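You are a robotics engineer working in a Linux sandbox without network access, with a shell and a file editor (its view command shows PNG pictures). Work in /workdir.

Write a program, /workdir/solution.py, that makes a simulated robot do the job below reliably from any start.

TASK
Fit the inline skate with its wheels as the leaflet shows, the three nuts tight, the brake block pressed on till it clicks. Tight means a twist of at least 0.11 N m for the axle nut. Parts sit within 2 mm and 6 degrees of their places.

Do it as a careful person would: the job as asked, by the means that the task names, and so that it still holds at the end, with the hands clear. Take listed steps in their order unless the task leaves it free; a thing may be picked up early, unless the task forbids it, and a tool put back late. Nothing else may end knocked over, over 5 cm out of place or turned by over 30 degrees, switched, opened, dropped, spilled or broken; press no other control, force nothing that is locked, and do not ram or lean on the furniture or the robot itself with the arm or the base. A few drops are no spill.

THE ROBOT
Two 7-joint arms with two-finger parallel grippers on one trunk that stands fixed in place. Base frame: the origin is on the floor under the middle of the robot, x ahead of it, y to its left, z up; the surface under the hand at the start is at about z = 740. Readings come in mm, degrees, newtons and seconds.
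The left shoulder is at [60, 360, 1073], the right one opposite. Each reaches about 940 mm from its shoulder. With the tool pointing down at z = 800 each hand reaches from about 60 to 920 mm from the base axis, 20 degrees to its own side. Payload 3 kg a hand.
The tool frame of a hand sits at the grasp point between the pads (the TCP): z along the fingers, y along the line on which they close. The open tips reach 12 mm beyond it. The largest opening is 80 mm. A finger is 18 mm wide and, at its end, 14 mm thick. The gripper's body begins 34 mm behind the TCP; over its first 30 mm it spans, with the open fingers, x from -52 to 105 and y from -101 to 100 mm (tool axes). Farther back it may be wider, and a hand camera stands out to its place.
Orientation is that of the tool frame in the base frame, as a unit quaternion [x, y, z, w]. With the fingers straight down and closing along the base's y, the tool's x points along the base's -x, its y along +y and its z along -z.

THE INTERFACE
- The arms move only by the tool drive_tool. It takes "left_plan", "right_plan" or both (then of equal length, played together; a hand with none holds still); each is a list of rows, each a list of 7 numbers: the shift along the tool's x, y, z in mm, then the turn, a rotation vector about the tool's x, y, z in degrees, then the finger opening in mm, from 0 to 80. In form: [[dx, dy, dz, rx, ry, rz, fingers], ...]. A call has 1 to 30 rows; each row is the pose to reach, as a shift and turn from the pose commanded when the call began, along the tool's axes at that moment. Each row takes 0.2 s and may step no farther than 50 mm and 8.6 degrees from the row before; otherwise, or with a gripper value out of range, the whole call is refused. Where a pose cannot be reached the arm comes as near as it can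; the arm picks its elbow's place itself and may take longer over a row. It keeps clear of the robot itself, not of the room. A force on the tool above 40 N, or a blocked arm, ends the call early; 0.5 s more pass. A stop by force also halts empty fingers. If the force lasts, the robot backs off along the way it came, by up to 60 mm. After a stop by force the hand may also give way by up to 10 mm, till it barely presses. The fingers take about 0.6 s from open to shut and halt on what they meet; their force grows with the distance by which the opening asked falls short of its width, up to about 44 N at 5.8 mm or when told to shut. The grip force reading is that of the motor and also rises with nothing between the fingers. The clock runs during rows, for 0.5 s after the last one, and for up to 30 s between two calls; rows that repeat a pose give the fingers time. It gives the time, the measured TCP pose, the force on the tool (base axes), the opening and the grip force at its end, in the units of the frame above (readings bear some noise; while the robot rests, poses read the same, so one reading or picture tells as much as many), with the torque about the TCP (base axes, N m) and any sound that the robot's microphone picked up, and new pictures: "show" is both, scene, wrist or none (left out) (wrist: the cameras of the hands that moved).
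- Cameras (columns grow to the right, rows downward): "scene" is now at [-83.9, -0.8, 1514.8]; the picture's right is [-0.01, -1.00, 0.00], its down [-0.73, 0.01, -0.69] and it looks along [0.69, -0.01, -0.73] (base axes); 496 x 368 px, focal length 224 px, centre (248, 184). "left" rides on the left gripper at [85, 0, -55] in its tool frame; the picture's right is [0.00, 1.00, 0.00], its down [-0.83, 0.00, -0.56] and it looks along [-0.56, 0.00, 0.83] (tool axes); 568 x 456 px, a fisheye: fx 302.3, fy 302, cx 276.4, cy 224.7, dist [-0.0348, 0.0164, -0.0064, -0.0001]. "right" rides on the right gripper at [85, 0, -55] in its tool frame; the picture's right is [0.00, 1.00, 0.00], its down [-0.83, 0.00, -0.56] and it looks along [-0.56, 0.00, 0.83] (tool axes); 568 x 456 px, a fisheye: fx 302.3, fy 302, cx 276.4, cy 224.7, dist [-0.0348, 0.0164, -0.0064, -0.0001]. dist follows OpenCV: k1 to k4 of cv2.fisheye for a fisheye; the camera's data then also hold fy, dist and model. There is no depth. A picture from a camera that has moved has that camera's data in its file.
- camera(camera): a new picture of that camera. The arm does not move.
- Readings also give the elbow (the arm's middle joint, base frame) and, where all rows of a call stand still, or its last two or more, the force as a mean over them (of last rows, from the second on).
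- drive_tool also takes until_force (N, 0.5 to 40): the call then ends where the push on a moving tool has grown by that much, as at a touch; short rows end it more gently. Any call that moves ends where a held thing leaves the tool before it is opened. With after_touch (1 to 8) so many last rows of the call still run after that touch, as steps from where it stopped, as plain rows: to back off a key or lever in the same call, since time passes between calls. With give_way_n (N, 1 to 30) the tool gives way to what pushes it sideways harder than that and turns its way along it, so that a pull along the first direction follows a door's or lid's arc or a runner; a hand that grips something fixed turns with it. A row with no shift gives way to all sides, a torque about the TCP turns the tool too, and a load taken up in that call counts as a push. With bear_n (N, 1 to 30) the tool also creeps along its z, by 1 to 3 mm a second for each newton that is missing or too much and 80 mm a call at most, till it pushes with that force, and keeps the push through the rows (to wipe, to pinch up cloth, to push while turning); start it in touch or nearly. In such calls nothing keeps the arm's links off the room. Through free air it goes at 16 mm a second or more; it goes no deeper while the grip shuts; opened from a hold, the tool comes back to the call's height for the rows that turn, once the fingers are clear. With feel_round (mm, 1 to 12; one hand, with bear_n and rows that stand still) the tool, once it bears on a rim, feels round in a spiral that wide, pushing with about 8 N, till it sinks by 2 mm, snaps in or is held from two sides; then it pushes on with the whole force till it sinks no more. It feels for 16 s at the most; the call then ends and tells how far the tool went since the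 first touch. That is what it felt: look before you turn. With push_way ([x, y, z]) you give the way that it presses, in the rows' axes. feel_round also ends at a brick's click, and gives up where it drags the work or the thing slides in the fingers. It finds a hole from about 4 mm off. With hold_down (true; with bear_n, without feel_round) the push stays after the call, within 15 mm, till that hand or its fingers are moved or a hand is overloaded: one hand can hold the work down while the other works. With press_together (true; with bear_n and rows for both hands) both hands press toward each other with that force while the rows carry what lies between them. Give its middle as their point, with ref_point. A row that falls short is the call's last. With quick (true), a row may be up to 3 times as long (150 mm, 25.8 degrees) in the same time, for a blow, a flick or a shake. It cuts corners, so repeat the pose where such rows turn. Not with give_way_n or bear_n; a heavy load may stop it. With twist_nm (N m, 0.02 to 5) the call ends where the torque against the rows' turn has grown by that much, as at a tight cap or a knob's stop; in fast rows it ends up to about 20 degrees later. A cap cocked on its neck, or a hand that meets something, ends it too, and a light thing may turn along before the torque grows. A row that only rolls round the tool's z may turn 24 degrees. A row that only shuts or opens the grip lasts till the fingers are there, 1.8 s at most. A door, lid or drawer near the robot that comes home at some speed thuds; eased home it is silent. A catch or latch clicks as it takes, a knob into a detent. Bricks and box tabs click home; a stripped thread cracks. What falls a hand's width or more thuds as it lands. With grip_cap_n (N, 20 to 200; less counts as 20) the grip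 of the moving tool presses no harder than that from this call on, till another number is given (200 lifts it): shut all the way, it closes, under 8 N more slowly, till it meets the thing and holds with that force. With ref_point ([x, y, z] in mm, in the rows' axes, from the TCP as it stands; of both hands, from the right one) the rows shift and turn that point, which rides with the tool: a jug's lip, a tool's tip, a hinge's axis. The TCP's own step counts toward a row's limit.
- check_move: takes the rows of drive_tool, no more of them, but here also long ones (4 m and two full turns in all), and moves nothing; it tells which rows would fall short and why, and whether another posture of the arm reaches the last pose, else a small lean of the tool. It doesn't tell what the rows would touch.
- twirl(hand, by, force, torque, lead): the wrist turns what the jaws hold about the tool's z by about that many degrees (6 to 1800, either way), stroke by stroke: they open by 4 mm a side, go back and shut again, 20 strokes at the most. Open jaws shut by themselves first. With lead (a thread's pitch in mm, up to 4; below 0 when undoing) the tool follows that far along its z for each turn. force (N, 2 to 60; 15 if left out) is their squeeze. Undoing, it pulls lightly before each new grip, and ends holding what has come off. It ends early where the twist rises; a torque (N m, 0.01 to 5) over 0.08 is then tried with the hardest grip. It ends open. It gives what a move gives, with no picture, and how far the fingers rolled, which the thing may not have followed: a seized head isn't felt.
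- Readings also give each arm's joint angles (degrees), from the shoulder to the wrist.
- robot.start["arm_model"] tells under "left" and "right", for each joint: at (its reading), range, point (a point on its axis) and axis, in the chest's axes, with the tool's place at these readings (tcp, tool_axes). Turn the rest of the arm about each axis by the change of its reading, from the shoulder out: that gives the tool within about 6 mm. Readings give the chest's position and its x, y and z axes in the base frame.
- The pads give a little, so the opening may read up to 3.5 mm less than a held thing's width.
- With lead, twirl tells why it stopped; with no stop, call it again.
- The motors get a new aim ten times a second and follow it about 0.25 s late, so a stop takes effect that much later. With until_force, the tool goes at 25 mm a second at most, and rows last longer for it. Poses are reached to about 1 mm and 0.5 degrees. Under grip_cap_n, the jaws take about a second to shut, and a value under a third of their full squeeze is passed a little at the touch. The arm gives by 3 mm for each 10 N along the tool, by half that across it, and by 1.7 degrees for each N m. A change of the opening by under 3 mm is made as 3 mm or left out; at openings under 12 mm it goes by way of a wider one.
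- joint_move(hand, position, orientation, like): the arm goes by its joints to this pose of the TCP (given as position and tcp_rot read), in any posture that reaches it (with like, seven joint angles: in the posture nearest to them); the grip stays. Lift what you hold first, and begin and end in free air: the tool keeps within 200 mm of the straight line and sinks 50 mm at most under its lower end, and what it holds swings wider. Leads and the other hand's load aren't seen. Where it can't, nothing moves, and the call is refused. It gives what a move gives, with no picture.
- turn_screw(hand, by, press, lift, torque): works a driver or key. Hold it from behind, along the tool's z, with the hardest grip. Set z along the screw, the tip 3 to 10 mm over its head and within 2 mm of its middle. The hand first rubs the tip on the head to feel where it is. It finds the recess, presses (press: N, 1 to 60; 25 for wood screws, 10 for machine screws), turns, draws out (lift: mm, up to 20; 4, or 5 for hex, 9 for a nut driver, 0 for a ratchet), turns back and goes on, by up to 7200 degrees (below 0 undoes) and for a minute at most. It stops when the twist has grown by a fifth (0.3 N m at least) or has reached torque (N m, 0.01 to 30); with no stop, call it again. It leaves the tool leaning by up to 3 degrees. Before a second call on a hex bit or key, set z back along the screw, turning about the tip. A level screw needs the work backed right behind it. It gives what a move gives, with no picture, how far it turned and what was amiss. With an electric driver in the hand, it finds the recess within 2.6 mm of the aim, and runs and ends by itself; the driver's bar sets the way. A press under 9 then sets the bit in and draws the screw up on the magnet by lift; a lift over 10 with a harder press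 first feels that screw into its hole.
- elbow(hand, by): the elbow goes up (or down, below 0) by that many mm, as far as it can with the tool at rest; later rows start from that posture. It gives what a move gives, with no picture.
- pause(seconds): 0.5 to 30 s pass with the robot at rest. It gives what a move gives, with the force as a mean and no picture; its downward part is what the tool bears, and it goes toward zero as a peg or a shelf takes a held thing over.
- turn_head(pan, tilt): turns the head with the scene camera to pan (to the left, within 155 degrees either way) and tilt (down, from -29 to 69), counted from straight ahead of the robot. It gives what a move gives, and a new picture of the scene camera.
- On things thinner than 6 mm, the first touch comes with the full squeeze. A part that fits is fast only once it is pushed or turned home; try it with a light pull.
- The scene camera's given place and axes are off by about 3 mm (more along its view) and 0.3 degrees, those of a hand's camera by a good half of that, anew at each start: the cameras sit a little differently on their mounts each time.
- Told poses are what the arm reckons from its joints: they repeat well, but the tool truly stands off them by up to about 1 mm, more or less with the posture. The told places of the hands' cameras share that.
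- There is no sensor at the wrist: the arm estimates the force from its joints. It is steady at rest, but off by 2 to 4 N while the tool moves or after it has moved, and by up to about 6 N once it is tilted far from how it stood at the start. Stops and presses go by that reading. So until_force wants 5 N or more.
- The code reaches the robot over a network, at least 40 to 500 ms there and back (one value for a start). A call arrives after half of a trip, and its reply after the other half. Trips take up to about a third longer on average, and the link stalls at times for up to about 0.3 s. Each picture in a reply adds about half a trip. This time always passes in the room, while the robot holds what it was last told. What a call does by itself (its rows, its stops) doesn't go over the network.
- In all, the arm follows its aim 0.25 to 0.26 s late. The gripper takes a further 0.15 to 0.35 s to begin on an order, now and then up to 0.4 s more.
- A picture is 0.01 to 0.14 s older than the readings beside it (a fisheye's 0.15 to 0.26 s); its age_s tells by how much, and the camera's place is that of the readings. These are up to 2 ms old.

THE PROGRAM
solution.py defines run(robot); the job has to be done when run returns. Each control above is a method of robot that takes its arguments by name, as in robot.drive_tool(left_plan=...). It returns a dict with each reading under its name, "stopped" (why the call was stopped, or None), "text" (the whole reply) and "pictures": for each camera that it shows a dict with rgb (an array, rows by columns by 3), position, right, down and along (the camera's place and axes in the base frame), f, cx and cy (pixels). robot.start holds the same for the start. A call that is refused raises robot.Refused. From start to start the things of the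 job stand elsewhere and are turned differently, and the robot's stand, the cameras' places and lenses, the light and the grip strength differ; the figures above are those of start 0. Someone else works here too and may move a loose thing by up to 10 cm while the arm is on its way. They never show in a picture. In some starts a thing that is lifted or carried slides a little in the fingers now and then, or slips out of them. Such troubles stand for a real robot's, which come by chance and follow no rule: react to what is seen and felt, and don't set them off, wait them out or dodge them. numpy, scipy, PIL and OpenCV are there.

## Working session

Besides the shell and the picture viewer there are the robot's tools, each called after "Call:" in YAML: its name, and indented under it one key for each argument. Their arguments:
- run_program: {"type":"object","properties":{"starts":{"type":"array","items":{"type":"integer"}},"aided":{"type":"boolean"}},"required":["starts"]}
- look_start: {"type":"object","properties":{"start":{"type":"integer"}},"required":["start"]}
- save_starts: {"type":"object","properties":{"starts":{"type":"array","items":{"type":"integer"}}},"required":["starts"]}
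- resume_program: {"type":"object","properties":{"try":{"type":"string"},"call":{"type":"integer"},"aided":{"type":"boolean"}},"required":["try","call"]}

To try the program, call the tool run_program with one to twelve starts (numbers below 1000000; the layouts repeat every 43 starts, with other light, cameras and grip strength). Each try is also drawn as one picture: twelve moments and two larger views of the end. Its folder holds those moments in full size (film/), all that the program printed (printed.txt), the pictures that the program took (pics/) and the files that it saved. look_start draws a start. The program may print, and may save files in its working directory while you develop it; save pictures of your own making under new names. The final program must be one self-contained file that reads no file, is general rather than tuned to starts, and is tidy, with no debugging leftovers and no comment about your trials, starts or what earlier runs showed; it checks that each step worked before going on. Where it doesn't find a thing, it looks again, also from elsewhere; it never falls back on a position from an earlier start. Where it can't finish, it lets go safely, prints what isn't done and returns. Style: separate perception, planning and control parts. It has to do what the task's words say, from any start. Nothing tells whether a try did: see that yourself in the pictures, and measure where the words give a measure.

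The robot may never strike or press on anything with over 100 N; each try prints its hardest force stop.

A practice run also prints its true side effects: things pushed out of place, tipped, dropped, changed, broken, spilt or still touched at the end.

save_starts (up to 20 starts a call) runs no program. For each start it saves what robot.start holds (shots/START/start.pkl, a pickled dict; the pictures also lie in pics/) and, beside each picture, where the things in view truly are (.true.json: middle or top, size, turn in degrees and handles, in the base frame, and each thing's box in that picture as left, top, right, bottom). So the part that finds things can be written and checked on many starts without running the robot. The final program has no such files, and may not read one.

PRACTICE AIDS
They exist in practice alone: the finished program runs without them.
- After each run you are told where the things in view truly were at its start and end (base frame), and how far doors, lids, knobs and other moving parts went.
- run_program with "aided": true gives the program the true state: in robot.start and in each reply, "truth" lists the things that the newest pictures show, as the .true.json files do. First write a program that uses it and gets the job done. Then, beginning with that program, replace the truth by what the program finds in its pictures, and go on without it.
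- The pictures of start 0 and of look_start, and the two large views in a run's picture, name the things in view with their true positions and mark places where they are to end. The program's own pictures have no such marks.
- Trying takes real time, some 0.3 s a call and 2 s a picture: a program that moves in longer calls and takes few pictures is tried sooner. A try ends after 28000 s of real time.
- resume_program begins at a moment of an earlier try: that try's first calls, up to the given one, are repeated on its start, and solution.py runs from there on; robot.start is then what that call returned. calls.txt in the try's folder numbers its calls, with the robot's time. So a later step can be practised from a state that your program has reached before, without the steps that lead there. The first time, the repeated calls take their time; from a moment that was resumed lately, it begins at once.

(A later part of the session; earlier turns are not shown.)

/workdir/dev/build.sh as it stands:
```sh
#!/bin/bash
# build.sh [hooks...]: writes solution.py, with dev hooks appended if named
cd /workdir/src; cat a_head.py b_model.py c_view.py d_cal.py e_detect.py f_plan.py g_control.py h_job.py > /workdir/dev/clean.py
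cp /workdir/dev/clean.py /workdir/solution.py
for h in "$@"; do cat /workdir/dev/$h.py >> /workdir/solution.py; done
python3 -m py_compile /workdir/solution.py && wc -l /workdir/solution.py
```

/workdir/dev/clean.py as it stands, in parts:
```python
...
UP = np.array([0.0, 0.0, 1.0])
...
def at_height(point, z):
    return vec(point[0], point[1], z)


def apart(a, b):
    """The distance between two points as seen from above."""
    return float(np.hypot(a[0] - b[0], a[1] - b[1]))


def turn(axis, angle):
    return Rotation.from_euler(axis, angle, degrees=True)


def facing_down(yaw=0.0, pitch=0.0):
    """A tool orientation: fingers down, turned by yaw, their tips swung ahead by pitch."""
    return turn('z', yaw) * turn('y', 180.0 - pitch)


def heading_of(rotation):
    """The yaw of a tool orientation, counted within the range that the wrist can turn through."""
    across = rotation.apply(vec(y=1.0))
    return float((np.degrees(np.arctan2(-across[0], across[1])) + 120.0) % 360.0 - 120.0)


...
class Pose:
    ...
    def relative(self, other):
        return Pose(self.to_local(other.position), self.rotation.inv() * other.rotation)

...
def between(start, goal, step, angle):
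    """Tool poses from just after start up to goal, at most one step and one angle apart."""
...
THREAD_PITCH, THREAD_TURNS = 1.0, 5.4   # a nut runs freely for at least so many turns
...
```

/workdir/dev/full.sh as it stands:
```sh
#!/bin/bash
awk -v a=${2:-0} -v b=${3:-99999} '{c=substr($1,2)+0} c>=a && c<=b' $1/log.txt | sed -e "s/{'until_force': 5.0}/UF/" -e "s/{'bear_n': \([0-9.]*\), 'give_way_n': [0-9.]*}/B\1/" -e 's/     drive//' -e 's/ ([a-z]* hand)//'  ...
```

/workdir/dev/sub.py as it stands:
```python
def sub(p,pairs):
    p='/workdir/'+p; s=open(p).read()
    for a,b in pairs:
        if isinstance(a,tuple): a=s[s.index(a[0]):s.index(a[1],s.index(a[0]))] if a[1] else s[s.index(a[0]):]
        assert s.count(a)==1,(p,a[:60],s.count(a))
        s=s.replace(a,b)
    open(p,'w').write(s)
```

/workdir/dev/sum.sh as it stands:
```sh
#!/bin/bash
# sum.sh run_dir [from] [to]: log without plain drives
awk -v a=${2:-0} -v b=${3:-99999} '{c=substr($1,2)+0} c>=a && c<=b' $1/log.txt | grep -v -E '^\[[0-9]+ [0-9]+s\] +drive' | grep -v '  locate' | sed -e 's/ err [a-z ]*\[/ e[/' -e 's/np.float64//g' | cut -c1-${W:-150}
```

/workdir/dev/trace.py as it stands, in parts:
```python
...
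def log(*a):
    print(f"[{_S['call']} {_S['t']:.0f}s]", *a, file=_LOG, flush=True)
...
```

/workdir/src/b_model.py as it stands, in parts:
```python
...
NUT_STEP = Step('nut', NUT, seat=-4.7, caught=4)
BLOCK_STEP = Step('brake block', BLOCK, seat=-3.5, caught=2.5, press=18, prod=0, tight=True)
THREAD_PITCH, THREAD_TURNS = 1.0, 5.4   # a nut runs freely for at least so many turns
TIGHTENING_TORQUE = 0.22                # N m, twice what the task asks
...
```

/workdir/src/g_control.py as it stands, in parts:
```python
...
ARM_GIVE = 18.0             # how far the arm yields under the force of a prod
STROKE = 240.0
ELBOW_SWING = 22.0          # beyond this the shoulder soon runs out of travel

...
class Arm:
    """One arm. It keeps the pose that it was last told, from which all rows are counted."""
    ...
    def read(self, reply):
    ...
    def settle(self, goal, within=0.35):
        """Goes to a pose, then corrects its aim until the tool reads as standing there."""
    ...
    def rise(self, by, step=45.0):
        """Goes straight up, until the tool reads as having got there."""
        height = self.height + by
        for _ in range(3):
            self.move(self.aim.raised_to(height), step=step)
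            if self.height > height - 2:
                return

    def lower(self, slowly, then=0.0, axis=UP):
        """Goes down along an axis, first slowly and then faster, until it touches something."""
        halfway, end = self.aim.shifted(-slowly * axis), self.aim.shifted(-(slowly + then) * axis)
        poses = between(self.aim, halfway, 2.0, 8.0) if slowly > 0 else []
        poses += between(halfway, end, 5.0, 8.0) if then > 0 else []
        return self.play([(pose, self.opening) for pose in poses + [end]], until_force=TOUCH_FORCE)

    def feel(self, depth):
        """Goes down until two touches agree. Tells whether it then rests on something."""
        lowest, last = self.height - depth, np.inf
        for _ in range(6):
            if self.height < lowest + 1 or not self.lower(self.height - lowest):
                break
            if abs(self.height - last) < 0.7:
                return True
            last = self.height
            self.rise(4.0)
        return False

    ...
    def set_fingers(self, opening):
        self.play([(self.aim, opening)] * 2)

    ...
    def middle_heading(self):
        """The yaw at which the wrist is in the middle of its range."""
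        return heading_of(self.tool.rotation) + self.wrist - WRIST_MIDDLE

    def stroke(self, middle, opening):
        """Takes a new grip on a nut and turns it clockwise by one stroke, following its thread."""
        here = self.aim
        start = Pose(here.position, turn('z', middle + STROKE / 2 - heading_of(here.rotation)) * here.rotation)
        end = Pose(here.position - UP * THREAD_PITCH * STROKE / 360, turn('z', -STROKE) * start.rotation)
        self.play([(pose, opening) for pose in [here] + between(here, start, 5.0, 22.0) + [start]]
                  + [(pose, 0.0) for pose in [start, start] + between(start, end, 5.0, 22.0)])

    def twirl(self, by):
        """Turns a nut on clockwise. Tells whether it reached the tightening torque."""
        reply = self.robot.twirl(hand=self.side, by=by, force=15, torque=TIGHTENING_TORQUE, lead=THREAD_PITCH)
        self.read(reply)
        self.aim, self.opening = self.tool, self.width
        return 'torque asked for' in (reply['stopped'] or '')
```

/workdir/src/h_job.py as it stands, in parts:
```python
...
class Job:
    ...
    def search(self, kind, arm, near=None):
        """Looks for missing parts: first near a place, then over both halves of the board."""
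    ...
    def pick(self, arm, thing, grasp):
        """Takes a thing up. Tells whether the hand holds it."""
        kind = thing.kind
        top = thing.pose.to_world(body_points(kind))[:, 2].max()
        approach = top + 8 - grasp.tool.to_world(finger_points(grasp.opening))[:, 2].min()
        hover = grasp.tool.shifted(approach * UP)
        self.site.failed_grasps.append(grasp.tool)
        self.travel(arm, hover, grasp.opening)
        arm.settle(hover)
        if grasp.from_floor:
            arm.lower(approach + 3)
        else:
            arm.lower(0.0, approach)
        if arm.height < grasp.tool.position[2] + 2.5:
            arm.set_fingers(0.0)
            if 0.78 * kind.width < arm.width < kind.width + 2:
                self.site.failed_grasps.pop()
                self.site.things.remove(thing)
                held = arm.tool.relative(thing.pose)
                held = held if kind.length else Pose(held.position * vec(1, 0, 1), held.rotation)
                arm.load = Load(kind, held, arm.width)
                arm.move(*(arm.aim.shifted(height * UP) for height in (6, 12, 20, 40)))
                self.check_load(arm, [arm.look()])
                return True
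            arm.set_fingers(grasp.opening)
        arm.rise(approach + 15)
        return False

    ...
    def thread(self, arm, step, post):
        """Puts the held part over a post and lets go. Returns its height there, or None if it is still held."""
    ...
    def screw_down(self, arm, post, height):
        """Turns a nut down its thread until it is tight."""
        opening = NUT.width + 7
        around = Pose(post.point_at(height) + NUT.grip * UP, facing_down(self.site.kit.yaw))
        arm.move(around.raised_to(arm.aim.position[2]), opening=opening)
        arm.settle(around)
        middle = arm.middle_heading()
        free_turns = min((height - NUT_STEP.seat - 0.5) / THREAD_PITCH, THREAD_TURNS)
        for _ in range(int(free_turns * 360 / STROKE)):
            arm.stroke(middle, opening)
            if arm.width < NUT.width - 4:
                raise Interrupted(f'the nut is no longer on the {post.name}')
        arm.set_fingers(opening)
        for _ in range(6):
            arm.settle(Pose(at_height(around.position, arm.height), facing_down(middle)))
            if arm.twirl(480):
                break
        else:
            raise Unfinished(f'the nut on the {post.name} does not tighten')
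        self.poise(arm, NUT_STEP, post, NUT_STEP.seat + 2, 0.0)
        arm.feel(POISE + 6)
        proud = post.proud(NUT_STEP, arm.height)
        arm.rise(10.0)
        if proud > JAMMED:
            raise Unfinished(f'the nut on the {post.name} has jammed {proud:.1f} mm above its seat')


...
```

```bash
cd /workdir && grep -n "passed its limit\|blocked" runs/030_*/log.txt | cut -c1-230; for d in runs/030_*; do echo "$d miss $(grep -c 'try_on.*ok=False' $d/log.txt) twirls $(grep -c ' twirl ' $d/log.txt) pickfail $(grep -c 'pick.*ok=False' $d/log.txt)"; done; W=175 dev/sum.sh runs/030_start181 655 770 | grep -v "recognise\|detect" 
```

```text
runs/030_start130/log.txt:336:[310 503s]     drive r 22 {'until_force': 30.0} [597.3  80.8 825.8] h-0.3 t0.4 w 23.9 F [1. 0. 1.] e11 row 18 (right hand): the force on the tool passed its limit at 40 N (the readings are from after 
runs/030_start130/log.txt:711:[656 1159s]     drive r 6 {'until_force': 5.0} [ 835.  -333.1  754.7] h-0.2 t24.8 w 35.9 F [ 2. -2. -1.] e2 row 6 (right hand): the force on the tool passed its limit at 40 N (the readings are from af
runs/030_start190/log.txt:306:[283 505s]     drive r 26 {'until_force': 30.0} [646.4 -80.3 826.5] h0.6 t0.4 w 24.5 F [-1.  1.  5.] e7 row 14 (right hand): the force on the tool passed its limit at 62 N (the readings are from after
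runs/030_start130 miss 1 twirls 3 pickfail 0
runs/030_start132 miss 1 twirls 3 pickfail 0
runs/030_start136 miss 1 twirls 3 pickfail 0
runs/030_start144 miss 0 twirls 3 pickfail 0
runs/030_start178 miss 1 twirls 4 pickfail 0
runs/030_start181 miss 0 twirls 8 pickfail 1
runs/030_start183 miss 1 twirls 3 pickfail 0
runs/030_start184 miss 0 twirls 3 pickfail 0
runs/030_start185 miss 1 twirls 3 pickfail 0
runs/030_start188 miss 1 twirls 3 pickfail 0
runs/030_start189 miss 0 twirls 3 pickfail 0
runs/030_start190 miss 1 twirls 4 pickfail 0
[670 1218s]     twirl r 0 {'by': 480, 'force': 15, 'torque': 0.22, 'lead': 1.0} [595.1 -80.9 839.1] h20.0 t0.2 w 34.3 F [-1.  1.  1.] e2 the twist at the wrist rose to the tor
[671 1218s]   rolled 281.0 5 [([596.0, -81.0, 829.0], -51.0)] 
[677 1226s] proud nut 0.8 
[678 1227s] ===== nut heel axle real 49 min
[682 1231s] measure_post heel axle views 2 reach 4 sup 0.48 tip [100.   69.1  80.2] 
[697 1253s] check_load views 1 load [-0.23 -0.03  9.31] tilt 0.0 yaw 0.1 w 21.1 e[-0.7  0.2  0.6] tilt 0 
[697 1253s] pick nut right ok=True h-30 t25 open 36 exact False rel -25 cost 28.6 
[697 1253s] plan_set_down [ 218.7 -230.    16.6] h-0 t25 
[709 1271s] pick nut right ok=False h-0 t0 open 36 exact True rel 0 cost 0.1 
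[721 1287s] check_load views 1 load [-1.07  0.02  9.82] tilt 0.0 yaw 29.7 w 20.3 e[ 0.  -0.2 -0.7] tilt 0 
[721 1287s] pick nut right ok=True h-15 t0 open 36 exact True rel 0 cost 0.6 
[728 1300s] try_on nut ok=True height 1.4 (seat -4.7) 
[744 1402s]     twirl r 0 {'by': 480, 'force': 15, 'torque': 0.22, 'lead': 1.0} [594.6  80.4 838.5] h-34.2 t0.6 w 33.5 F [-0. -0. -0.] e2  
[745 1402s]   rolled 480.0 4 [([597.0, 79.0, 829.0], 2.0)] 
[747 1441s]     twirl r 0 {'by': 480, 'force': 15, 'torque': 0.22, 'lead': 1.0} [595.7  79.6 837.9] h-33.4 t0.3 w 33.5 F [ 1. -0.  0.] e2  
[748 1441s]   rolled 480.0 4 [([597.0, 79.0, 829.0], 2.0)] 
[750 1480s]     twirl r 0 {'by': 480, 'force': 15, 'torque': 0.22, 'lead': 1.0} [596.   79.4 837.5] h-33.1 t0.3 w 33.5 F [-0. -1.  0.] e2  
[751 1480s]   rolled 480.0 4 [([597.0, 79.0, 829.0], 2.0)] 
[754 1520s]     twirl r 0 {'by': 480, 'force': 15, 'torque': 0.22, 'lead': 1.0} [596.5  78.9 837.1] h-33.4 t0.3 w 33.5 F [1. 1. 0.] e2  
[755 1520s]   rolled 480.0 4 [([597.0, 79.0, 829.0], 2.0)] 
[757 1559s]     twirl r 0 {'by': 480, 'force': 15, 'torque': 0.22, 'lead': 1.0} [596.7  78.7 837. ] h-33.4 t0.6 w 33.5 F [-1. -0.  0.] e2  
[758 1559s]   rolled 480.0 4 [([597.0, 79.0, 829.0], 2.0)] 
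[764 1603s]     twirl r 0 {'by': 480, 'force': 15, 'torque': 0.22, 'lead': 1.0} [596.4  79.3 836.8] h-33.4 t0.3 w 33.8 F [ 0. -1.  2.] e2  
[765 1603s]   rolled 480.0 4 [([597.0, 79.0, 829.0], 2.0)] 
[765 1603s] PRINT Stopped, as the nut on the heel axle does not tighten.
[767 1610s] PRINT Not done: nut on the heel axle, brake block on the brake stud.
```

```bash
cd /workdir && W=150 dev/full.sh runs/030_start181 705 744; echo; W=150 dev/full.sh runs/030_start190 276 286; echo;  W=150 dev/full.sh runs/030_start130 305 311;  W=150 dev/full.sh runs/030_start130 650 660
```

```text
[705 1264s] recognise nut views 2 [ 214.8 -230.1    6.6] tilt 0.0 sup 0.64 n 89 err axle nut [-0.6 -0.1 -0.6] tilt 0 
[706 1267s] r 3  [ 710.1 -220.7  787.6] h0.0 t0.3 w 35.9 F [-3.  0.  1.] e0  
[707 1268s] r 2  [ 710.2 -220.7  787.7] h0.0 t0.3 w 35.9 F [-3. -0.  1.] e0  
[708 1270s] r 5 UF [ 710.  -220.5  782.4] h0.0 t0.3 w 35.9 F [0. 1. 1.] e0 row 3: TOUCH 
[709 1271s] r 2  [ 710.2 -220.7  815.6] h0.0 t0.3 w 35.9 F [ 1. -1. -0.] e0  
[709 1271s] pick nut right ok=False h-0 t0 open 36 exact True rel 0 cost 0.1 
[710 1273s] r 4  [ 742.3 -275.9  823.8] h-15.1 t0.4 w 35.9 F [-1.  3.  0.] e3  
[712 1274s] r 4  [ 710.2 -220.6  804.5] h-14.9 t0.4 w 35.9 F [ 1. -1.  0.] e2  
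[713 1274s] recognise nut views 2 [ 215.  -230.2    6.2] tilt 0.0 sup 0.50 n 89 err axle nut [-0.4 -0.2 -1. ] tilt 0 
[714 1277s] r 4  [ 742.2 -177.   823. ] h-14.9 t0.4 w 35.9 F [-1. -1.  1.] e2  
[715 1277s] recognise nut views 3 [ 214.9 -230.2    6.1] tilt 0.0 sup 0.57 n 133 err axle nut [-0.5 -0.3 -1.1] tilt 0 (1.3s cpu)
[716 1281s] r 4  [ 710.  -219.8  787.6] h-14.9 t0.1 w 35.9 F [-2.  0.  0.] e2  
[717 1282s] r 2  [ 710.  -219.9  787.4] h-14.9 t0.2 w 35.9 F [-2.  0.  0.] e2  
[718 1284s] r 5 UF [ 710.1 -219.7  770.2] h-14.9 t0.2 w 35.9 F [-2. -1.  2.] e2  
[719 1285s] r 2  [ 710.2 -219.9  769.3] h-14.9 t0.2 w 20.3 F [-1. -1.  2.] e2  
[720 1287s] r 5  [ 710.  -219.9  810.1] h-14.9 t0.2 w 20.3 F [-1. -1.  0.] e2  
[721 1287s]   locate reach 2.5 [ 215.4 -230.2   47.5] tilt 0.0 sup 0.61 n 43 err axle nut [ 0.  -0.2 -0.7] tilt 0 moved [ 1.  -0.2 -0. ]
[721 1287s] check_load views 1 load [-1.07  0.02  9.82] tilt 0.0 yaw 29.7 w 20.3 err axle nut [ 0.  -0.2 -0.7] tilt 0 
[721 1287s] pick nut right ok=True h-15 t0 open 36 exact True rel 0 cost 0.6 
[722 1290s] r 8  [ 537.  -165.1  803.4] h-0.0 t0.2 w 20.3 F [1. 0. 0.] e1  
[723 1292s] r 9  [537.7  79.3 802.6] h-0.0 t0.2 w 20.3 F [1. 1. 1.] e3  
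[724 1294s] r 6  [594.8  79.4 864.9] h0.0 t0.1 w 20.3 F [-1.  0.  1.] e3  
[725 1295s] r 2  [594.4  79.2 853.4] h-0.0 t0.2 w 20.3 F [ 0. -1.  2.] e2  
[726 1296s] r 3  [594.5  79.2 853.4] h0.0 t0.1 w 20.3 F [ 2.  0. -0.] e2  
[727 1298s] r 3  [594.8  79.1 853.6] h0.1 t0.1 w 20.3 F [0. 1. 1.] e3  
[728 1300s] r 9 UF [594.8  79.1 844.2] h0.1 t0.2 w 20.3 F [ 1. -1.  3.] e3 row 7: TOUCH 
[728 1300s] try_on nut ok=True height 1.4 (seat -4.7) 
[729 1301s] r 2  [594.8  79.1 844.2] h0.1 t0.2 w 26.5 F [ 1. -1.  3.] e3  
[730 1303s] r 2  [596.   79.1 844.4] h0.2 t0.2 w 29.4 F [-0. -1.  3.] e2  
[731 1304s] r 2  [596.   79.2 844.5] h0.2 t0.2 w 29.4 F [-0. -1.  3.] e2  
[732 1310s] r 25  [595.8  79.2 843.3] h-33.8 t0.2 w 20.8 F [1. 2. 2.] e2  
[733 1318s] r 26  [596.1  78.9 842.6] h-34.2 t0.5 w 21.1 F [2. 2. 0.] e3  
[734 1324s] r 26  [595.6  79.1 841.9] h-34.0 t0.3 w 20.3 F [-0.  2.  0.] e3  
[735 1331s] r 26  [595.7  79.1 841.2] h-33.7 t0.2 w 20.8 F [ 1. -0.  0.] e3  
[736 1338s] r 26  [595.8  79.  840.8] h-33.9 t0.4 w 21.1 F [ 0.  1. -0.] e3  
[737 1346s] r 26  [595.7  79.  839.7] h-33.7 t0.3 w 20.3 F [0. 1. 1.] e3  
[738 1354s] r 26  [595.9  79.3 840.1] h-33.6 t0.2 w 20.8 F [-1. -1.  0.] e3  
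[739 1362s] r 26  [596.2  78.6 838.5] h-34.1 t0.5 w 21.1 F [ 2. -1. -1.] e2  
[740 1363s] r 2  [595.4  79.2 839.2] h-33.7 t0.0 w 28.1 F [-0.  0.  1.] e2  
[741 1367s] r 16  [595.7  78.7 839. ] h86.5 t0.4 w 28.1 F [-1. -1.  1.] e16  
[742 1368s] r 3  [596.   79.8 839.1] h86.4 t0.3 w 28.1 F [ 0. -1.  1.] e16  
[743 1369s] r 3  [595.6  79.4 839.3] h86.4 t0.1 w 28.1 F [ 1. -0.  2.] e16  
[744 1402s]     twirl r 0 {'by': 480, 'force': 15, 'torque': 0.22, 'lead': 1.0} [594.6  80.4 838.5] h-34.2 t0.6 w 33.5 F [-0. -0. -0.] e2  

[276 493s] r 5 B4.0 [646.6 -82.  816.1] h0.2 t0.2 w 57.6 F [-0.  2.  4.] e7  
[276 493s] try_on wheel ok=True height -24.1 (seat -31.3) 
[277 495s] r 2  [646.5 -82.  816.2] h0.2 t0.2 w 64.6 F [-1.  2. -1.] e7  
[278 496s] r 2  [645.3 -83.3 836.5] h0.2 t0.2 w 64.6 F [-0.  2. -0.] e7  
[279 498s] r 2  [645.7 -83.  838.3] h0.2 t0.2 w 64.6 F [-1.  2. -0.] e7  
[280 499s] r 3  [647.3 -80.5 838.1] h0.2 t0.2 w 24.6 F [-1.  2. -0.] e7  
[281 500s] r 2  [647.3 -80.5 838.2] h0.2 t0.2 w 24.6 F [-1.  2. -0.] e7  
[282 502s] r 3  [646.8 -80.5 838.6] h0.5 t0.3 w 24.6 F [-2.  2.  1.] e7  
[283 505s] r 26 {'until_force': 30.0} [646.4 -80.3 826.5] h0.6 t0.4 w 24.5 F [-1.  1.  5.] e7 row 14: the force on the tool passed its limit at 62 N (
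[283 505s] proud wheel -0.3 
[284 506s] r 2  [646.5 -80.1 830.3] h0.5 t0.3 w 24.6 F [-1.  1.  2.] e7  
[284 506s] ===== wheel heel axle real 13 min
[285 508s] r 6  [666.7  42.  877.4] h0.2 t0.2 w 24.6 F [-1.  0. -2.] e9  

[305 494s] r 2  [595.6  78.8 828.6] h-0.3 t0.2 w 64.6 F [ 0. -0. -1.] e11  
[306 495s] r 2  [595.6  78.8 830.8] h-0.3 t0.2 w 64.6 F [ 0.  0. -2.] e11  
[307 496s] r 3  [596.7  78.6 830.9] h0.3 t0.2 w 23.9 F [-0.  1. -1.] e11  
[308 498s] r 2  [596.7  78.6 830.9] h0.3 t0.2 w 23.9 F [-0.  1. -1.] e11  
[309 499s] r 3  [597.2  79.4 831.2] h-0.3 t0.3 w 23.9 F [0. 1. 0.] e11  
[310 503s] r 22 {'until_force': 30.0} [597.3  80.8 825.8] h-0.3 t0.4 w 23.9 F [1. 0. 1.] e11 row 18: the force on the tool passed its limit at 40 N (t
[310 503s] proud wheel 0.5 
[311 504s] r 2  [598.3  81.  830.1] h-0.3 t0.3 w 23.9 F [ 1.  0. -0.] e11  
[311 504s] ===== upper bearing middle axle real 13 min
[650 1151s] r 3  [ 835.2 -333.6  778.4] h-0.2 t25.0 w 36.1 F [ 2. -1. -4.] e2  
[651 1152s] r 2  [ 835.2 -333.6  778.6] h-0.3 t25.1 w 36.1 F [ 2. -1. -4.] e2  
[652 1153s] r 3  [ 835.3 -333.4  778.1] h0.0 t25.0 w 36.1 F [ 2. -1. -3.] e2  
[653 1154s] r 3  [ 834.4 -333.4  777.7] h0.0 t25.0 w 36.1 F [ 3. -2. -4.] e2  
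[654 1156s] r 3  [ 834.8 -334.5  777.7] h-0.2 t24.9 w 36.1 F [ 2. -1. -3.] e2  
[655 1157s] r 3  [ 834.8 -333.4  777.3] h-0.1 t24.8 w 36.1 F [ 2. -0. -3.] e2  
[656 1159s] r 6 UF [ 835.  -333.1  754.7] h-0.2 t24.8 w 35.9 F [ 2. -2. -1.] e2 row 6: the force on the tool passed its limit at 40 N (the readings ar
[657 1161s] r 2  [ 835.  -333.2  754.7] h-0.2 t24.8 w 20.2 F [ 3. -2. -3.] e2  
[658 1162s] r 5  [ 835.  -333.3  793.9] h-0.2 t24.8 w 20.2 F [ 2. -2. -3.] e2  
[659 1162s]   locate reach 2.5 [ 345.2 -342.5   33.8] tilt 179.7 sup 0.60 n 51 err axle nut [ 1.8 -1.3 -0.3] tilt 180 moved [1.9 0.  0. ]
[659 1162s] check_load views 1 load [-0.38  0.04  8.16] tilt 179.7 yaw 0.0 w 20.2 err axle nut [ 1.8 -1.3 -0.3] tilt 180 
[659 1162s] pick nut right ok=True h-0 t25 open 36 exact False rel -50 cost 79.0 
[659 1162s] plan_set_down [ 218.  -355.2   18. ] h-60 t50 
[660 1167s] r 19  [ 711.3 -346.2  778.9] h-60.0 t49.9 w 20.2 F [-3. -0. -1.] e3  
```

```bash
cd /workdir && python3 - <<'E'
import re,glob
for d in sorted(glob.glob('runs/027_*')+glob.glob('runs/030_*')):
    out=[];n=0
    for l in open(d+'/log.txt'):
        if 'try_on nut ok=True' in l: out.append([float(l.split('height')[1].split()[0]),0,[]])
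        elif out and re.search(r'drive [lr] 2[456] ',l) and 'until' not in l: out[-1][1]+=1
        elif 'rolled' in l and out: out[-1][2].append(int(float(l.split()[3])))
    if out: print(d[5:],out)
E
```

```text
027_start131 [[2.2, 8, [262]], [1.9, 8, [255]], [2.5, 8, [271]]]
027_start132 [[1.6, 8, [271]], [1.4, 8, [271]], [1.8, 8, [261]]]
027_start133 [[2.1, 8, [256]], [2.1, 8, [256]], [2.0, 8, [246]]]
027_start134 [[1.2, 8, [262]], [1.5, 8, [271]], [1.7, 8, [252]]]
027_start136 [[1.7, 8, [262]], [1.5, 8, [261]]]
027_start137 [[2.8, 8, [265]], [2.9, 8, [255]], [3.5, 8, [245]]]
027_start139 [[2.1, 8, [255]], [1.7, 8, [245]], [2.2, 8, [313]]]
027_start144 [[1.6, 8, [256]], [1.3, 8, [256]]]
027_start179 [[1.7, 8, [261]], [1.7, 8, [261]]]
027_start182 [[1.8, 8, [256]], [1.9, 8, [341]], [1.8, 8, [262]]]
030_start130 [[2.4, 8, [256]], [2.5, 8, [256]], [2.9, 8, [245]]]
030_start132 [[1.6, 8, [246]], [2.0, 8, [271]], [1.7, 8, [262]]]
030_start136 [[1.7, 8, [268]], [1.7, 8, [268]], [1.9, 8, [251]]]
030_start144 [[2.2, 8, [256]], [2.3, 8, [256]], [2.2, 8, [255]]]
030_start178 [[1.7, 8, [271]], [2.2, 8, [255]], [0.6, 7, [480, 307]]]
030_start181 [[1.8, 8, [256]], [2.4, 8, [281]], [1.4, 8, [480, 480, 480, 480, 480, 480]]]
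030_start183 [[1.9, 8, [240]], [3.0, 8, [255]], [2.6, 8, [245]]]
030_start184 [[1.7, 8, [235]], [2.5, 8, [263]], [2.3, 8, [272]]]
030_start185 [[1.8, 8, [241]], [2.5, 8, [280]], [1.6, 8, [251]]]
030_start188 [[2.2, 8, [287]], [1.9, 8, [255]], [2.1, 8, [256]]]
030_start189 [[2.0, 8, [255]], [2.1, 8, [248]], [2.0, 8, [271]]]
030_start190 [[1.9, 8, [271]], [1.1, 7, [480, 276]], [2.1, 8, [251]]]
```

```bash
cd /workdir && grep -l "twist_nm" dev/*.py runs/*/log.txt runs/*/printed.txt runs/*/calls.txt 2>/dev/null | head; grep -h "twirl" runs/030_start183/log.txt | cut -c1-400 | head -2; sed -n '742,746p' runs/030_start181/calls.txt | cut -c1-400; ls runs/030_start181
```

```text
[593 957s]     twirl r 0 {'by': 480, 'force': 15, 'torque': 0.22, 'lead': 1.0} [595.3 -99.5 840.4] h57.9 t0.7 w 33.7 F [-2. -1.  0.] e2 the twist at the wrist rose to the torque asked for 
[637 1084s]     twirl r 0 {'by': 480, 'force': 15, 'torque': 0.22, 'lead': 1.0} [ 595.3 -179.9  840.4] h30.6 t0.2 w 32.6 F [-1. -1.  0.] e2 the twist at the wrist rose to the torque asked for 
742 1368.0 s drive_tool
743 1369.3 s drive_tool
744 1402.5 s twirl
745 1402.7 s camera
746 1406.9 s drive_tool
calls.txt
film
film.png
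log.txt
pics
printed.txt
solution.py
states.pkl
views.pkl
```

```bash
cd /workdir && cat > dev/exp.py <<'E'


def run(robot):
    arm = Arm(robot, 'right'); arm.opening = 28.5
    def truth():
        tr = robot.camera(camera='right').get('truth') or []
        return [(t['centre'][2], t.get('yaw')) for t in tr if 'nut' in t['name'] and 'centre' in t and apart(t['centre'], arm.tool.position) < 10]
    def play(stages, **o):
        steps = [(arm.aim.relative(p), w) for p, w in stages]
        rows = [[*s.position.tolist(), *s.rotation.as_rotvec(degrees=True).tolist(), float(w)] for s, w in steps]
        t0 = robot_t[0]
        r = robot.drive_tool(right_plan=rows, **o); arm.read(r); robot_t[0] = r['t']
        arm.aim = arm.tool if r['stopped'] else stages[-1][0]
        return 'h%.0f z%.1f w%.1f Tz%.2f dt%.0f %s %s' % (heading_of(arm.tool.rotation), arm.height, arm.width, r['right_torque'][2], r['t'] - t0, (r['stopped'] or '')[:110], r.get('heard') or '')
    robot_t = [robot.start['t']]
    middle = arm.middle_heading(); print(truth())
    for k in range(11):
        here = arm.aim
        start = Pose(here.position, turn('z', middle + STROKE / 2 - heading_of(here.rotation)) * here.rotation)
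        end = Pose(here.position - UP * THREAD_PITCH * STROKE / 360, turn('z', -STROKE) * start.rotation)
        a = play([(p, 28.5) for p in [here] + between(here, start, 5.0, 22.0) + [start]] + [(start, 0.0)] * 2)
        b = play([(p, 0.0) for p in between(start, end, 5.0, STEP)], twist_nm=TWIST)
        print(k, a[a.index('Tz'):], '|', b, truth())
STEP, TWIST = 22.0, 0.22
E
dev/build.sh exp
```

```text
1722 /workdir/solution.py
```

Call:
resume_program:
  try: "runs/030_start181"
  call: 731
  aided: true

```text
start 181: the program ran to its end; ended at 1396 s after 34 calls; force stops 0; side effects: skate nut is still touched; picture: runs/031_start181/film.png
truly, at the start (base frame, mm): wheel bearing middle [495.0, 225.0, 763.0], turned -90.0 degrees; wheel bearing middle [555.0, 225.0, 763.0], turned -90.0 degrees; bearing spacer middle [615.0, 225.0, 765.0], turned -90.0 degrees; skate wheel middle [610.0, -178.0, 764.0], turned -177.0 degrees; axle washer middle [675.0, 225.0, 765.0], turned -90.0 degrees; wheel bearing middle [495.0, 290.0, 763.0], turned -90.0 degrees; wheel bearing middle [555.0, 290.0, 763.0], turned -90.0 degrees; bearing spacer middle [615.0, 290.0, 765.0], turned -90.0 degrees; skate wheel middle [539.0, -379.0, 764.0], turned -8.0 degrees; axle washer middle [675.0, 290.0, 765.0], turned -90.0 degrees; wheel bearing middle [495.0, 355.0, 763.0], turned -90.0 degrees; wheel bearing middle [555.0, 355.0, 763.0], turned -90.0 degrees; bearing spacer middle [615.0, 355.0, 765.0], turned -90.0 degrees; skate wheel middle [615.0, -281.0, 764.0], turned -57.0 degrees; axle washer middle [675.0, 355.0, 765.0], turned -90.0 degrees; frame plate middle [495.0, 10.0, 764.0], turned -90.0 degrees
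truly, at the end (base frame, mm): wheel bearing middle [596.0, 79.0, 794.0], turned -91.0 degrees; wheel bearing middle [596.0, 79.0, 811.0], turned -91.0 degrees; bearing spacer middle [596.0, 79.0, 802.0], turned -46.0 degrees; skate wheel middle [596.0, 79.0, 802.0], turned 125.0 degrees; axle washer middle [596.0, 79.0, 819.0], turned -134.0 degrees; wheel bearing middle [595.0, -81.0, 794.0], turned -90.0 degrees; wheel bearing middle [596.0, -81.0, 811.0], turned -90.0 degrees; bearing spacer middle [596.0, -81.0, 803.0], turned -90.0 degrees; skate wheel middle [596.0, -1.0, 802.0], turned -9.0 degrees; axle washer middle [596.0, -1.0, 819.0], turned -91.0 degrees; wheel bearing middle [596.0, -1.0, 794.0], turned -90.0 degrees; wheel bearing middle [596.0, -1.0, 811.0], turned -90.0 degrees; bearing spacer middle [596.0, -1.0, 802.0], turned -92.0 degrees; skate wheel middle [595.0, -80.0, 802.0], turned -57.0 degrees; axle washer middle [596.0, -81.0, 820.0], turned -112.0 degrees; frame plate middle [597.0, -1.0, 816.0], turned -90.0 degrees
[]
0 Tz0.04 dt5   | h93 z844.0 w21.1 Tz0.21 dt2 stopped in row 7 (right hand): the torque grew by the amount asked; the commanded pose is now the measured one  []
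1 Tz0.12 dt4   | h2 z842.9 w20.3 Tz0.18 dt4 stopped in row 10 (right hand): the torque grew by the amount asked; the commanded pose is now the measured on  []
2 Tz0.06 dt5   | h-3 z842.3 w21.1 Tz0.29 dt4 stopped in row 11 (right hand): the torque grew by the amount asked; the commanded pose is now the measured on  []
3 Tz0.16 dt5   | h-34 z841.1 w21.3 Tz0.20 dt4   []
4 Tz0.12 dt6   | h-15 z841.2 w20.3 Tz0.29 dt4 stopped in row 11 (right hand): the torque grew by the amount asked; the commanded pose is now the measured on  []
5 Tz0.17 dt5   | h-34 z840.0 w20.3 Tz0.02 dt4   []
6 Tz0.14 dt6   | h-6 z839.9 w20.8 Tz0.27 dt4 stopped in row 11 (right hand): the torque grew by the amount asked; the commanded pose is now the measured on  []
7 Tz0.22 dt5   | h-34 z839.2 w20.8 Tz0.08 dt3   []
8 Tz0.10 dt5   | h43 z838.4 w21.3 Tz0.26 dt3 stopped in row 8 (right hand): the torque grew by the amount asked; the commanded pose is now the measured one  []
9 Tz0.25 dt4   | h-34 z837.5 w20.3 Tz0.21 dt3   []
10 Tz0.15 dt5   | h139 z837.2 w20.8 Tz0.06 dt2 stopped in row 4 (right hand): the torque grew by the amount asked; the commanded pose is now the measured one  []
```

```bash
cd /workdir && cat > dev/exp.py <<'E'


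def run(robot):
    arm = Arm(robot, 'right'); arm.opening = 28.5
    def truth():
        r = robot.camera(camera='right'); tr = r.get('truth') or []
        return [(t['centre'][2], t.get('yaw')) for t in tr if 'nut' in t['name'] and 'centre' in t and apart(t['centre'], arm.tool.position) < 10] or len(tr)
    def play(stages, **o):
        steps = [(arm.aim.relative(p), w) for p, w in stages]
        rows = [[*s.position.tolist(), *s.rotation.as_rotvec(degrees=True).tolist(), float(w)] for s, w in steps]
        r = robot.drive_tool(right_plan=rows, **o); arm.read(r)
        arm.aim = arm.tool if r['stopped'] else stages[-1][0]
        return 'h%.0f z%.1f w%.1f Tz%.2f %s %s' % (heading_of(arm.tool.rotation), arm.height, arm.width, r['right_torque'][2], (r['stopped'] or '')[:18], r.get('heard') or '')
    middle = arm.middle_heading(); print(truth())
    for k in range(8):
        arm.stroke(middle, 28.5); w = arm.width
        arm.set_fingers(34.0); print(k, w, truth(), end='; ')
    here = arm.aim
    start = Pose(here.position, turn('z', middle + STROKE / 2 - heading_of(here.rotation)) * here.rotation)
    print(play([(p, 28.5) for p in [here] + between(here, start, 5.0, 22.0) + [start]] + [(start, 0.0)] * 2))
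    for k in range(14):
        end = Pose(arm.aim.position - UP * 15 / 360, turn('z', -15) * arm.aim.rotation)
        print(play([(p, 0.0) for p in between(arm.aim, end, 5.0, 4.0)]), truth() if k % 3 == 2 else '', end='; ')
    arm.set_fingers(34.0); print(truth())
E
dev/build.sh exp
```

```text
1722 /workdir/solution.py
```

Call:
resume_program:
  try: "runs/030_start181"
  call: 731
  aided: true

```text
start 181: the program ran to its end; ended at 1403 s after 46 calls; force stops 0; side effects: none; picture: runs/032_start181/film.png
truly, at the start (base frame, mm): wheel bearing middle [495.0, 225.0, 763.0], turned -90.0 degrees; wheel bearing middle [555.0, 225.0, 763.0], turned -90.0 degrees; bearing spacer middle [615.0, 225.0, 765.0], turned -90.0 degrees; skate wheel middle [610.0, -178.0, 764.0], turned -177.0 degrees; axle washer middle [675.0, 225.0, 765.0], turned -90.0 degrees; wheel bearing middle [495.0, 290.0, 763.0], turned -90.0 degrees; wheel bearing middle [555.0, 290.0, 763.0], turned -90.0 degrees; bearing spacer middle [615.0, 290.0, 765.0], turned -90.0 degrees; skate wheel middle [539.0, -379.0, 764.0], turned -8.0 degrees; axle washer middle [675.0, 290.0, 765.0], turned -90.0 degrees; wheel bearing middle [495.0, 355.0, 763.0], turned -90.0 degrees; wheel bearing middle [555.0, 355.0, 763.0], turned -90.0 degrees; bearing spacer middle [615.0, 355.0, 765.0], turned -90.0 degrees; skate wheel middle [615.0, -281.0, 764.0], turned -57.0 degrees; axle washer middle [675.0, 355.0, 765.0], turned -90.0 degrees; frame plate middle [495.0, 10.0, 764.0], turned -90.0 degrees
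truly, at the end (base frame, mm): skate wheel middle [596.0, 79.0, 802.0], turned 125.0 degrees; axle washer middle [596.0, 79.0, 819.0], turned -135.0 degrees; skate wheel middle [596.0, -1.0, 802.0], turned -9.0 degrees; axle washer middle [596.0, -1.0, 819.0], turned -90.0 degrees; skate wheel middle [596.0, -81.0, 802.0], turned -57.0 degrees; axle washer middle [596.0, -81.0, 820.0], turned -111.0 degrees; frame plate middle [596.0, -2.0, 816.0], turned -90.0 degrees; axle nut middle [596.0, 79.0, 829.0], turned 31.0 degrees; axle nut middle [596.0, -1.0, 829.0], turned -58.0 degrees; axle nut middle [596.0, -81.0, 829.0], turned -51.0 degrees; brake block middle [614.0, -387.0, 764.0], turned 116.0 degrees; inline skate middle [670.0, 15.0, 799.0], turned -90.0 degrees; skate parts board middle [620.0, 9.0, 764.0], turned -90.0 degrees; slipper stand board middle [670.0, 30.0, 540.0], turned -90.0 degrees; inline skate leaflet middle [935.0, 56.0, 873.0], turned -82.0 degrees; blue football shirt middle [816.0, 550.0, 782.0], its own corners (two of the hem, then the upper outer ends) [[752.0, 557.0, 746.0], [831.0, 574.0, 745.0], [844.0, 476.0, 770.0], [761.0, 601.0, 745.0]], the middle of its top edge [909.0, 490.0, 746.0], 15% lying open
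[(835.0, 2.0)]
0 20.8 [(835.0, 119.0)]; 1 21.1 [(834.0, -119.0)]; 2 20.3 [(833.0, 2.0)]; 3 20.8 [(833.0, 120.0)]; 4 21.1 [(832.0, -117.0)]; 5 20.3 [(831.0, 2.0)]; 6 20.8 [(831.0, 120.0)]; 7 21.1 [(830.0, -117.0)]; h206 z839.1 w20.3 Tz0.29  
h191 z839.0 w20.3 Tz0.14   ; h176 z838.9 w20.3 Tz0.15   ; h161 z838.8 w20.3 Tz0.13   [(830.0, -162.0)]; h146 z838.8 w20.3 Tz0.19   ; h131 z838.7 w20.3 Tz0.21   ; h116 z838.5 w20.3 Tz0.20   [(830.0, 153.0)]; h101 z838.5 w20.3 Tz0.17   ; h86 z838.8 w20.3 Tz0.24   ; h71 z838.5 w20.3 Tz0.11   [(830.0, 107.0)]; h56 z838.8 w20.3 Tz0.31   ; h41 z838.7 w20.3 Tz0.07   ; h26 z838.5 w20.3 Tz0.18   [(830.0, 62.0)]; h11 z838.6 w20.3 Tz0.34   ; h-4 z838.5 w20.3 Tz0.15   ; [(829.0, 31.0)]
```

```bash
cd /workdir && python3 - <<'E'
s=open('dev/exp.py').read()
a=s.index("    middle = arm.middle_heading()")
s=s[:a]+'''    middle = arm.middle_heading()
    for k in range(8):
        arm.stroke(middle, 28.5)
    def regrip():
        here = arm.aim
        start = Pose(here.position, turn('z', middle + STROKE / 2 - heading_of(here.rotation)) * here.rotation)
        return play([(p, 28.5) for p in [here] + between(here, start, 5.0, 22.0) + [start]] + [(start, 0.0)] * 2)
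    def by(a, step):
        end = Pose(arm.aim.position - UP * a / 360, turn('z', -a) * arm.aim.rotation)
        return play([(p, 0.0) for p in between(arm.aim, end, 5.0, step)])
    regrip(); print(by(210, 22.0), truth()); print(regrip())
    for k in range(16):
        print(by(6, 2.0).strip(), truth(), end='; ')
    arm.set_fingers(34.0); print(truth()); arm.rise(40)
'''
open('dev/exp.py','w').write(s)
E
dev/build.sh exp
```

```text
1725 /workdir/solution.py
```

Call:
resume_program:
  try: "runs/030_start181"
  call: 731
  aided: true

```text
start 181: the program ran to its end; ended at 1406 s after 47 calls; force stops 0; side effects: none; picture: runs/033_start181/film.png
truly, at the start (base frame, mm): wheel bearing middle [495.0, 225.0, 763.0], turned -90.0 degrees; wheel bearing middle [555.0, 225.0, 763.0], turned -90.0 degrees; bearing spacer middle [615.0, 225.0, 765.0], turned -90.0 degrees; skate wheel middle [610.0, -178.0, 764.0], turned -177.0 degrees; axle washer middle [675.0, 225.0, 765.0], turned -90.0 degrees; wheel bearing middle [495.0, 290.0, 763.0], turned -90.0 degrees; wheel bearing middle [555.0, 290.0, 763.0], turned -90.0 degrees; bearing spacer middle [615.0, 290.0, 765.0], turned -90.0 degrees; skate wheel middle [539.0, -379.0, 764.0], turned -8.0 degrees; axle washer middle [675.0, 290.0, 765.0], turned -90.0 degrees; wheel bearing middle [495.0, 355.0, 763.0], turned -90.0 degrees; wheel bearing middle [555.0, 355.0, 763.0], turned -90.0 degrees; bearing spacer middle [615.0, 355.0, 765.0], turned -90.0 degrees; skate wheel middle [615.0, -281.0, 764.0], turned -57.0 degrees; axle washer middle [675.0, 355.0, 765.0], turned -90.0 degrees; frame plate middle [495.0, 10.0, 764.0], turned -90.0 degrees
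truly, at the end (base frame, mm): skate wheel middle [596.0, 79.0, 802.0], turned 125.0 degrees; axle washer middle [596.0, 79.0, 819.0], turned -135.0 degrees; skate wheel middle [596.0, -1.0, 802.0], turned -9.0 degrees; axle washer middle [596.0, -1.0, 819.0], turned -91.0 degrees; skate wheel middle [595.0, -81.0, 802.0], turned -57.0 degrees; axle washer middle [596.0, -81.0, 820.0], turned -112.0 degrees; frame plate middle [596.0, -2.0, 816.0], turned -90.0 degrees; axle nut middle [596.0, 79.0, 829.0], turned 2.0 degrees; axle nut middle [596.0, -1.0, 829.0], turned -58.0 degrees; axle nut middle [596.0, -81.0, 829.0], turned -51.0 degrees; brake block middle [614.0, -387.0, 764.0], turned 116.0 degrees; inline skate middle [670.0, 15.0, 799.0], turned -90.0 degrees; skate parts board middle [620.0, 9.0, 764.0], turned -90.0 degrees; inline skate leaflet middle [935.0, 56.0, 873.0], turned -82.0 degrees; slipper stand board middle [670.0, 30.0, 540.0], turned -90.0 degrees; blue football shirt middle [816.0, 550.0, 782.0], its own corners (two of the hem, then the upper outer ends) [[752.0, 557.0, 746.0], [831.0, 574.0, 745.0], [844.0, 476.0, 770.0], [761.0, 601.0, 745.0]], the middle of its top edge [909.0, 490.0, 746.0], 15% lying open
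h-4 z838.7 w20.3 Tz0.13   [(829.0, 32.0)]
h206 z838.2 w20.5 Tz0.10  
h200 z838.1 w20.5 Tz0.28 [(829.0, 26.0)]; h194 z838.1 w20.5 Tz0.26 [(829.0, 20.0)]; h188 z838.1 w20.5 Tz0.35 [(829.0, 14.0)]; h182 z838.1 w20.5 Tz0.37 [(829.0, 8.0)]; h176 z838.0 w20.5 Tz0.40 [(829.0, 2.0)]; h170 z838.0 w21.1 Tz0.40 [(829.0, 2.0)]; h164 z838.0 w21.3 Tz0.33 [(829.0, 2.0)]; h158 z837.9 w21.1 Tz0.21 [(829.0, 2.0)]; h152 z837.9 w20.8 Tz0.17 [(829.0, 2.0)]; h146 z837.8 w20.3 Tz0.27 [(829.0, 2.0)]; h141 z837.8 w20.5 Tz0.53 [(829.0, 2.0)]; h135 z837.8 w21.1 Tz0.23 [(829.0, 2.0)]; h129 z837.8 w21.3 Tz0.18 [(829.0, 2.0)]; h122 z837.8 w21.1 Tz0.25 [(829.0, 2.0)]; h116 z837.8 w20.8 Tz0.22 [(829.0, 2.0)]; h110 z837.8 w20.3 Tz0.34 [(829.0, 2.0)]; [(829.0, 2.0)]
```

```bash
cd /workdir && python3 - <<'E'
exec(open('/workdir/dev/sub.py').read())
sub('src/g_control.py',[
("STROKE = 240.0\n","STROKE, BACK_OFF = 220.0, 60.0      # how far one grip turns a nut on, and how far it is eased to feel it seat again\n"),
(('    def stroke(self, middle, opening):','        self.play([(pose, opening) for pose in [here]'),'''    def stroke(self, middle, opening, by=STROKE):
        """Takes a new grip on a nut and turns it clockwise by one stroke, following its thread."""
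        here = self.aim
        start = Pose(here.position, turn('z', middle + by / 2 - heading_of(here.rotation)) * here.rotation)
        end = Pose(here.position - UP * THREAD_PITCH * by / 360, turn('z', -by) * start.rotation)
'''),
])
sub('src/b_model.py',[("THREAD_PITCH, THREAD_TURNS = 1.0, 5.4 ","THREAD_PITCH, THREAD_TURNS = 1.0, 5.6 ")])
sub('src/h_job.py',[
("""        if grasp.from_floor:
            arm.lower(approach + 3)
        else:
            arm.lower(0.0, approach)
""","""        arm.lower(approach + (3.0 if grasp.from_floor else 0.0))
"""),
("""        free_turns = min((height - NUT_STEP.seat - 0.5) / THREAD_PITCH, THREAD_TURNS)
""","""        free_turns = min((height - NUT_STEP.seat + 0.5) / THREAD_PITCH, THREAD_TURNS)
"""),
("""        arm.set_fingers(opening)
        for _ in range(6):
            arm.settle(Pose(at_height(around.position, arm.height), facing_down(middle)))
            if arm.twirl(480):
                break
""","""        for _ in range(6):
            arm.set_fingers(opening)
            arm.settle(Pose(at_height(around.position, arm.height), facing_down(middle)))
            if arm.twirl(360):
                break
            arm.stroke(middle, opening, -BACK_OFF)      # a nut that is seated already shows no rise in twist
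"""),
])
s=open('dev/exp.py').read()
a=s.index("    middle = arm.middle_heading()")
s=s[:a]+'''    middle = arm.middle_heading(); xy = arm.tool.position
    for k in range(9):
        arm.stroke(middle, 28.5)
    for k in range(6):
        arm.set_fingers(28.5)
        arm.settle(Pose(at_height(xy, arm.height), facing_down(middle)))
        before = truth()
        r = robot.twirl(hand='right', by=360, force=15, torque=TIGHTENING_TORQUE, lead=THREAD_PITCH); arm.read(r); arm.aim, arm.opening = arm.tool, arm.width
        print(before, r.get('fingers rolled'), r.get('strokes'), (r['stopped'] or '')[:60], truth(), arm.height, r.get('heard') or '')
        if k < 5: arm.stroke(middle, 28.5, -BACK_OFF)
    arm.rise(40)
'''
open('dev/exp.py','w').write(s)
E
dev/build.sh exp
```

```text
1720 /workdir/solution.py
```

Call:
resume_program:
  try: "runs/030_start181"
  call: 731
  aided: true

```text
start 181: the program ran to its end; ended at 1656 s after 55 calls; force stops 0; side effects: none; picture: runs/034_start181/film.png
truly, at the start (base frame, mm): wheel bearing middle [495.0, 225.0, 763.0], turned -90.0 degrees; wheel bearing middle [555.0, 225.0, 763.0], turned -90.0 degrees; bearing spacer middle [615.0, 225.0, 765.0], turned -90.0 degrees; skate wheel middle [610.0, -178.0, 764.0], turned -177.0 degrees; axle washer middle [675.0, 225.0, 765.0], turned -90.0 degrees; wheel bearing middle [495.0, 290.0, 763.0], turned -90.0 degrees; wheel bearing middle [555.0, 290.0, 763.0], turned -90.0 degrees; bearing spacer middle [615.0, 290.0, 765.0], turned -90.0 degrees; skate wheel middle [539.0, -379.0, 764.0], turned -8.0 degrees; axle washer middle [675.0, 290.0, 765.0], turned -90.0 degrees; wheel bearing middle [495.0, 355.0, 763.0], turned -90.0 degrees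; wheel bearing middle [555.0, 355.0, 763.0], turned -90.0 degrees; bearing spacer middle [615.0, 355.0, 765.0], turned -90.0 degrees; skate wheel middle [615.0, -281.0, 764.0], turned -57.0 degrees; axle washer middle [675.0, 355.0, 765.0], turned -90.0 degrees; frame plate middle [495.0, 10.0, 764.0], turned -90.0 degrees
truly, at the end (base frame, mm): skate wheel middle [597.0, 79.0, 802.0], turned 125.0 degrees; axle washer middle [597.0, 79.0, 819.0], turned -135.0 degrees; skate wheel middle [596.0, -1.0, 802.0], turned -9.0 degrees; axle washer middle [596.0, -1.0, 819.0], turned -91.0 degrees; skate wheel middle [596.0, -80.0, 802.0], turned -57.0 degrees; axle washer middle [596.0, -81.0, 820.0], turned -112.0 degrees; frame plate middle [597.0, -1.0, 816.0], turned -90.0 degrees; axle nut middle [597.0, 79.0, 829.0], turned 2.0 degrees; axle nut middle [596.0, -1.0, 829.0], turned -59.0 degrees; axle nut middle [596.0, -81.0, 829.0], turned -51.0 degrees; brake block middle [614.0, -387.0, 764.0], turned 116.0 degrees; inline skate middle [670.0, 15.0, 799.0], turned -90.0 degrees; skate parts board middle [620.0, 9.0, 764.0], turned -90.0 degrees; inline skate leaflet middle [935.0, 56.0, 873.0], turned -82.0 degrees; slipper stand board middle [670.0, 30.0, 540.0], turned -90.0 degrees; blue football shirt middle [816.0, 550.0, 782.0], its own corners (two of the hem, then the upper outer ends) [[752.0, 557.0, 746.0], [831.0, 574.0, 745.0], [844.0, 476.0, 770.0], [761.0, 601.0, 745.0]], the middle of its top edge [909.0, 490.0, 746.0], 15% lying open
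[(830.0, -168.0)] 174.0 4 the twist at the wrist rose to the torque asked for [(829.0, 2.0)] 838.3 
[(829.0, 44.0)] 322.0 7 the twist at the wrist rose to the torque asked for [(829.0, 2.0)] 838.2 
[(829.0, 44.0)] 360.0 6  [(829.0, 2.0)] 838.6 
[(829.0, 44.0)] 360.0 6  [(829.0, 2.0)] 837.7 
[(829.0, 44.0)] 203.0 4 the twist at the wrist rose to the torque asked for [(829.0, 2.0)] 837.8 
[(829.0, 44.0)] 127.0 4 the twist at the wrist rose to the torque asked for [(829.0, 2.0)] 837.7
```

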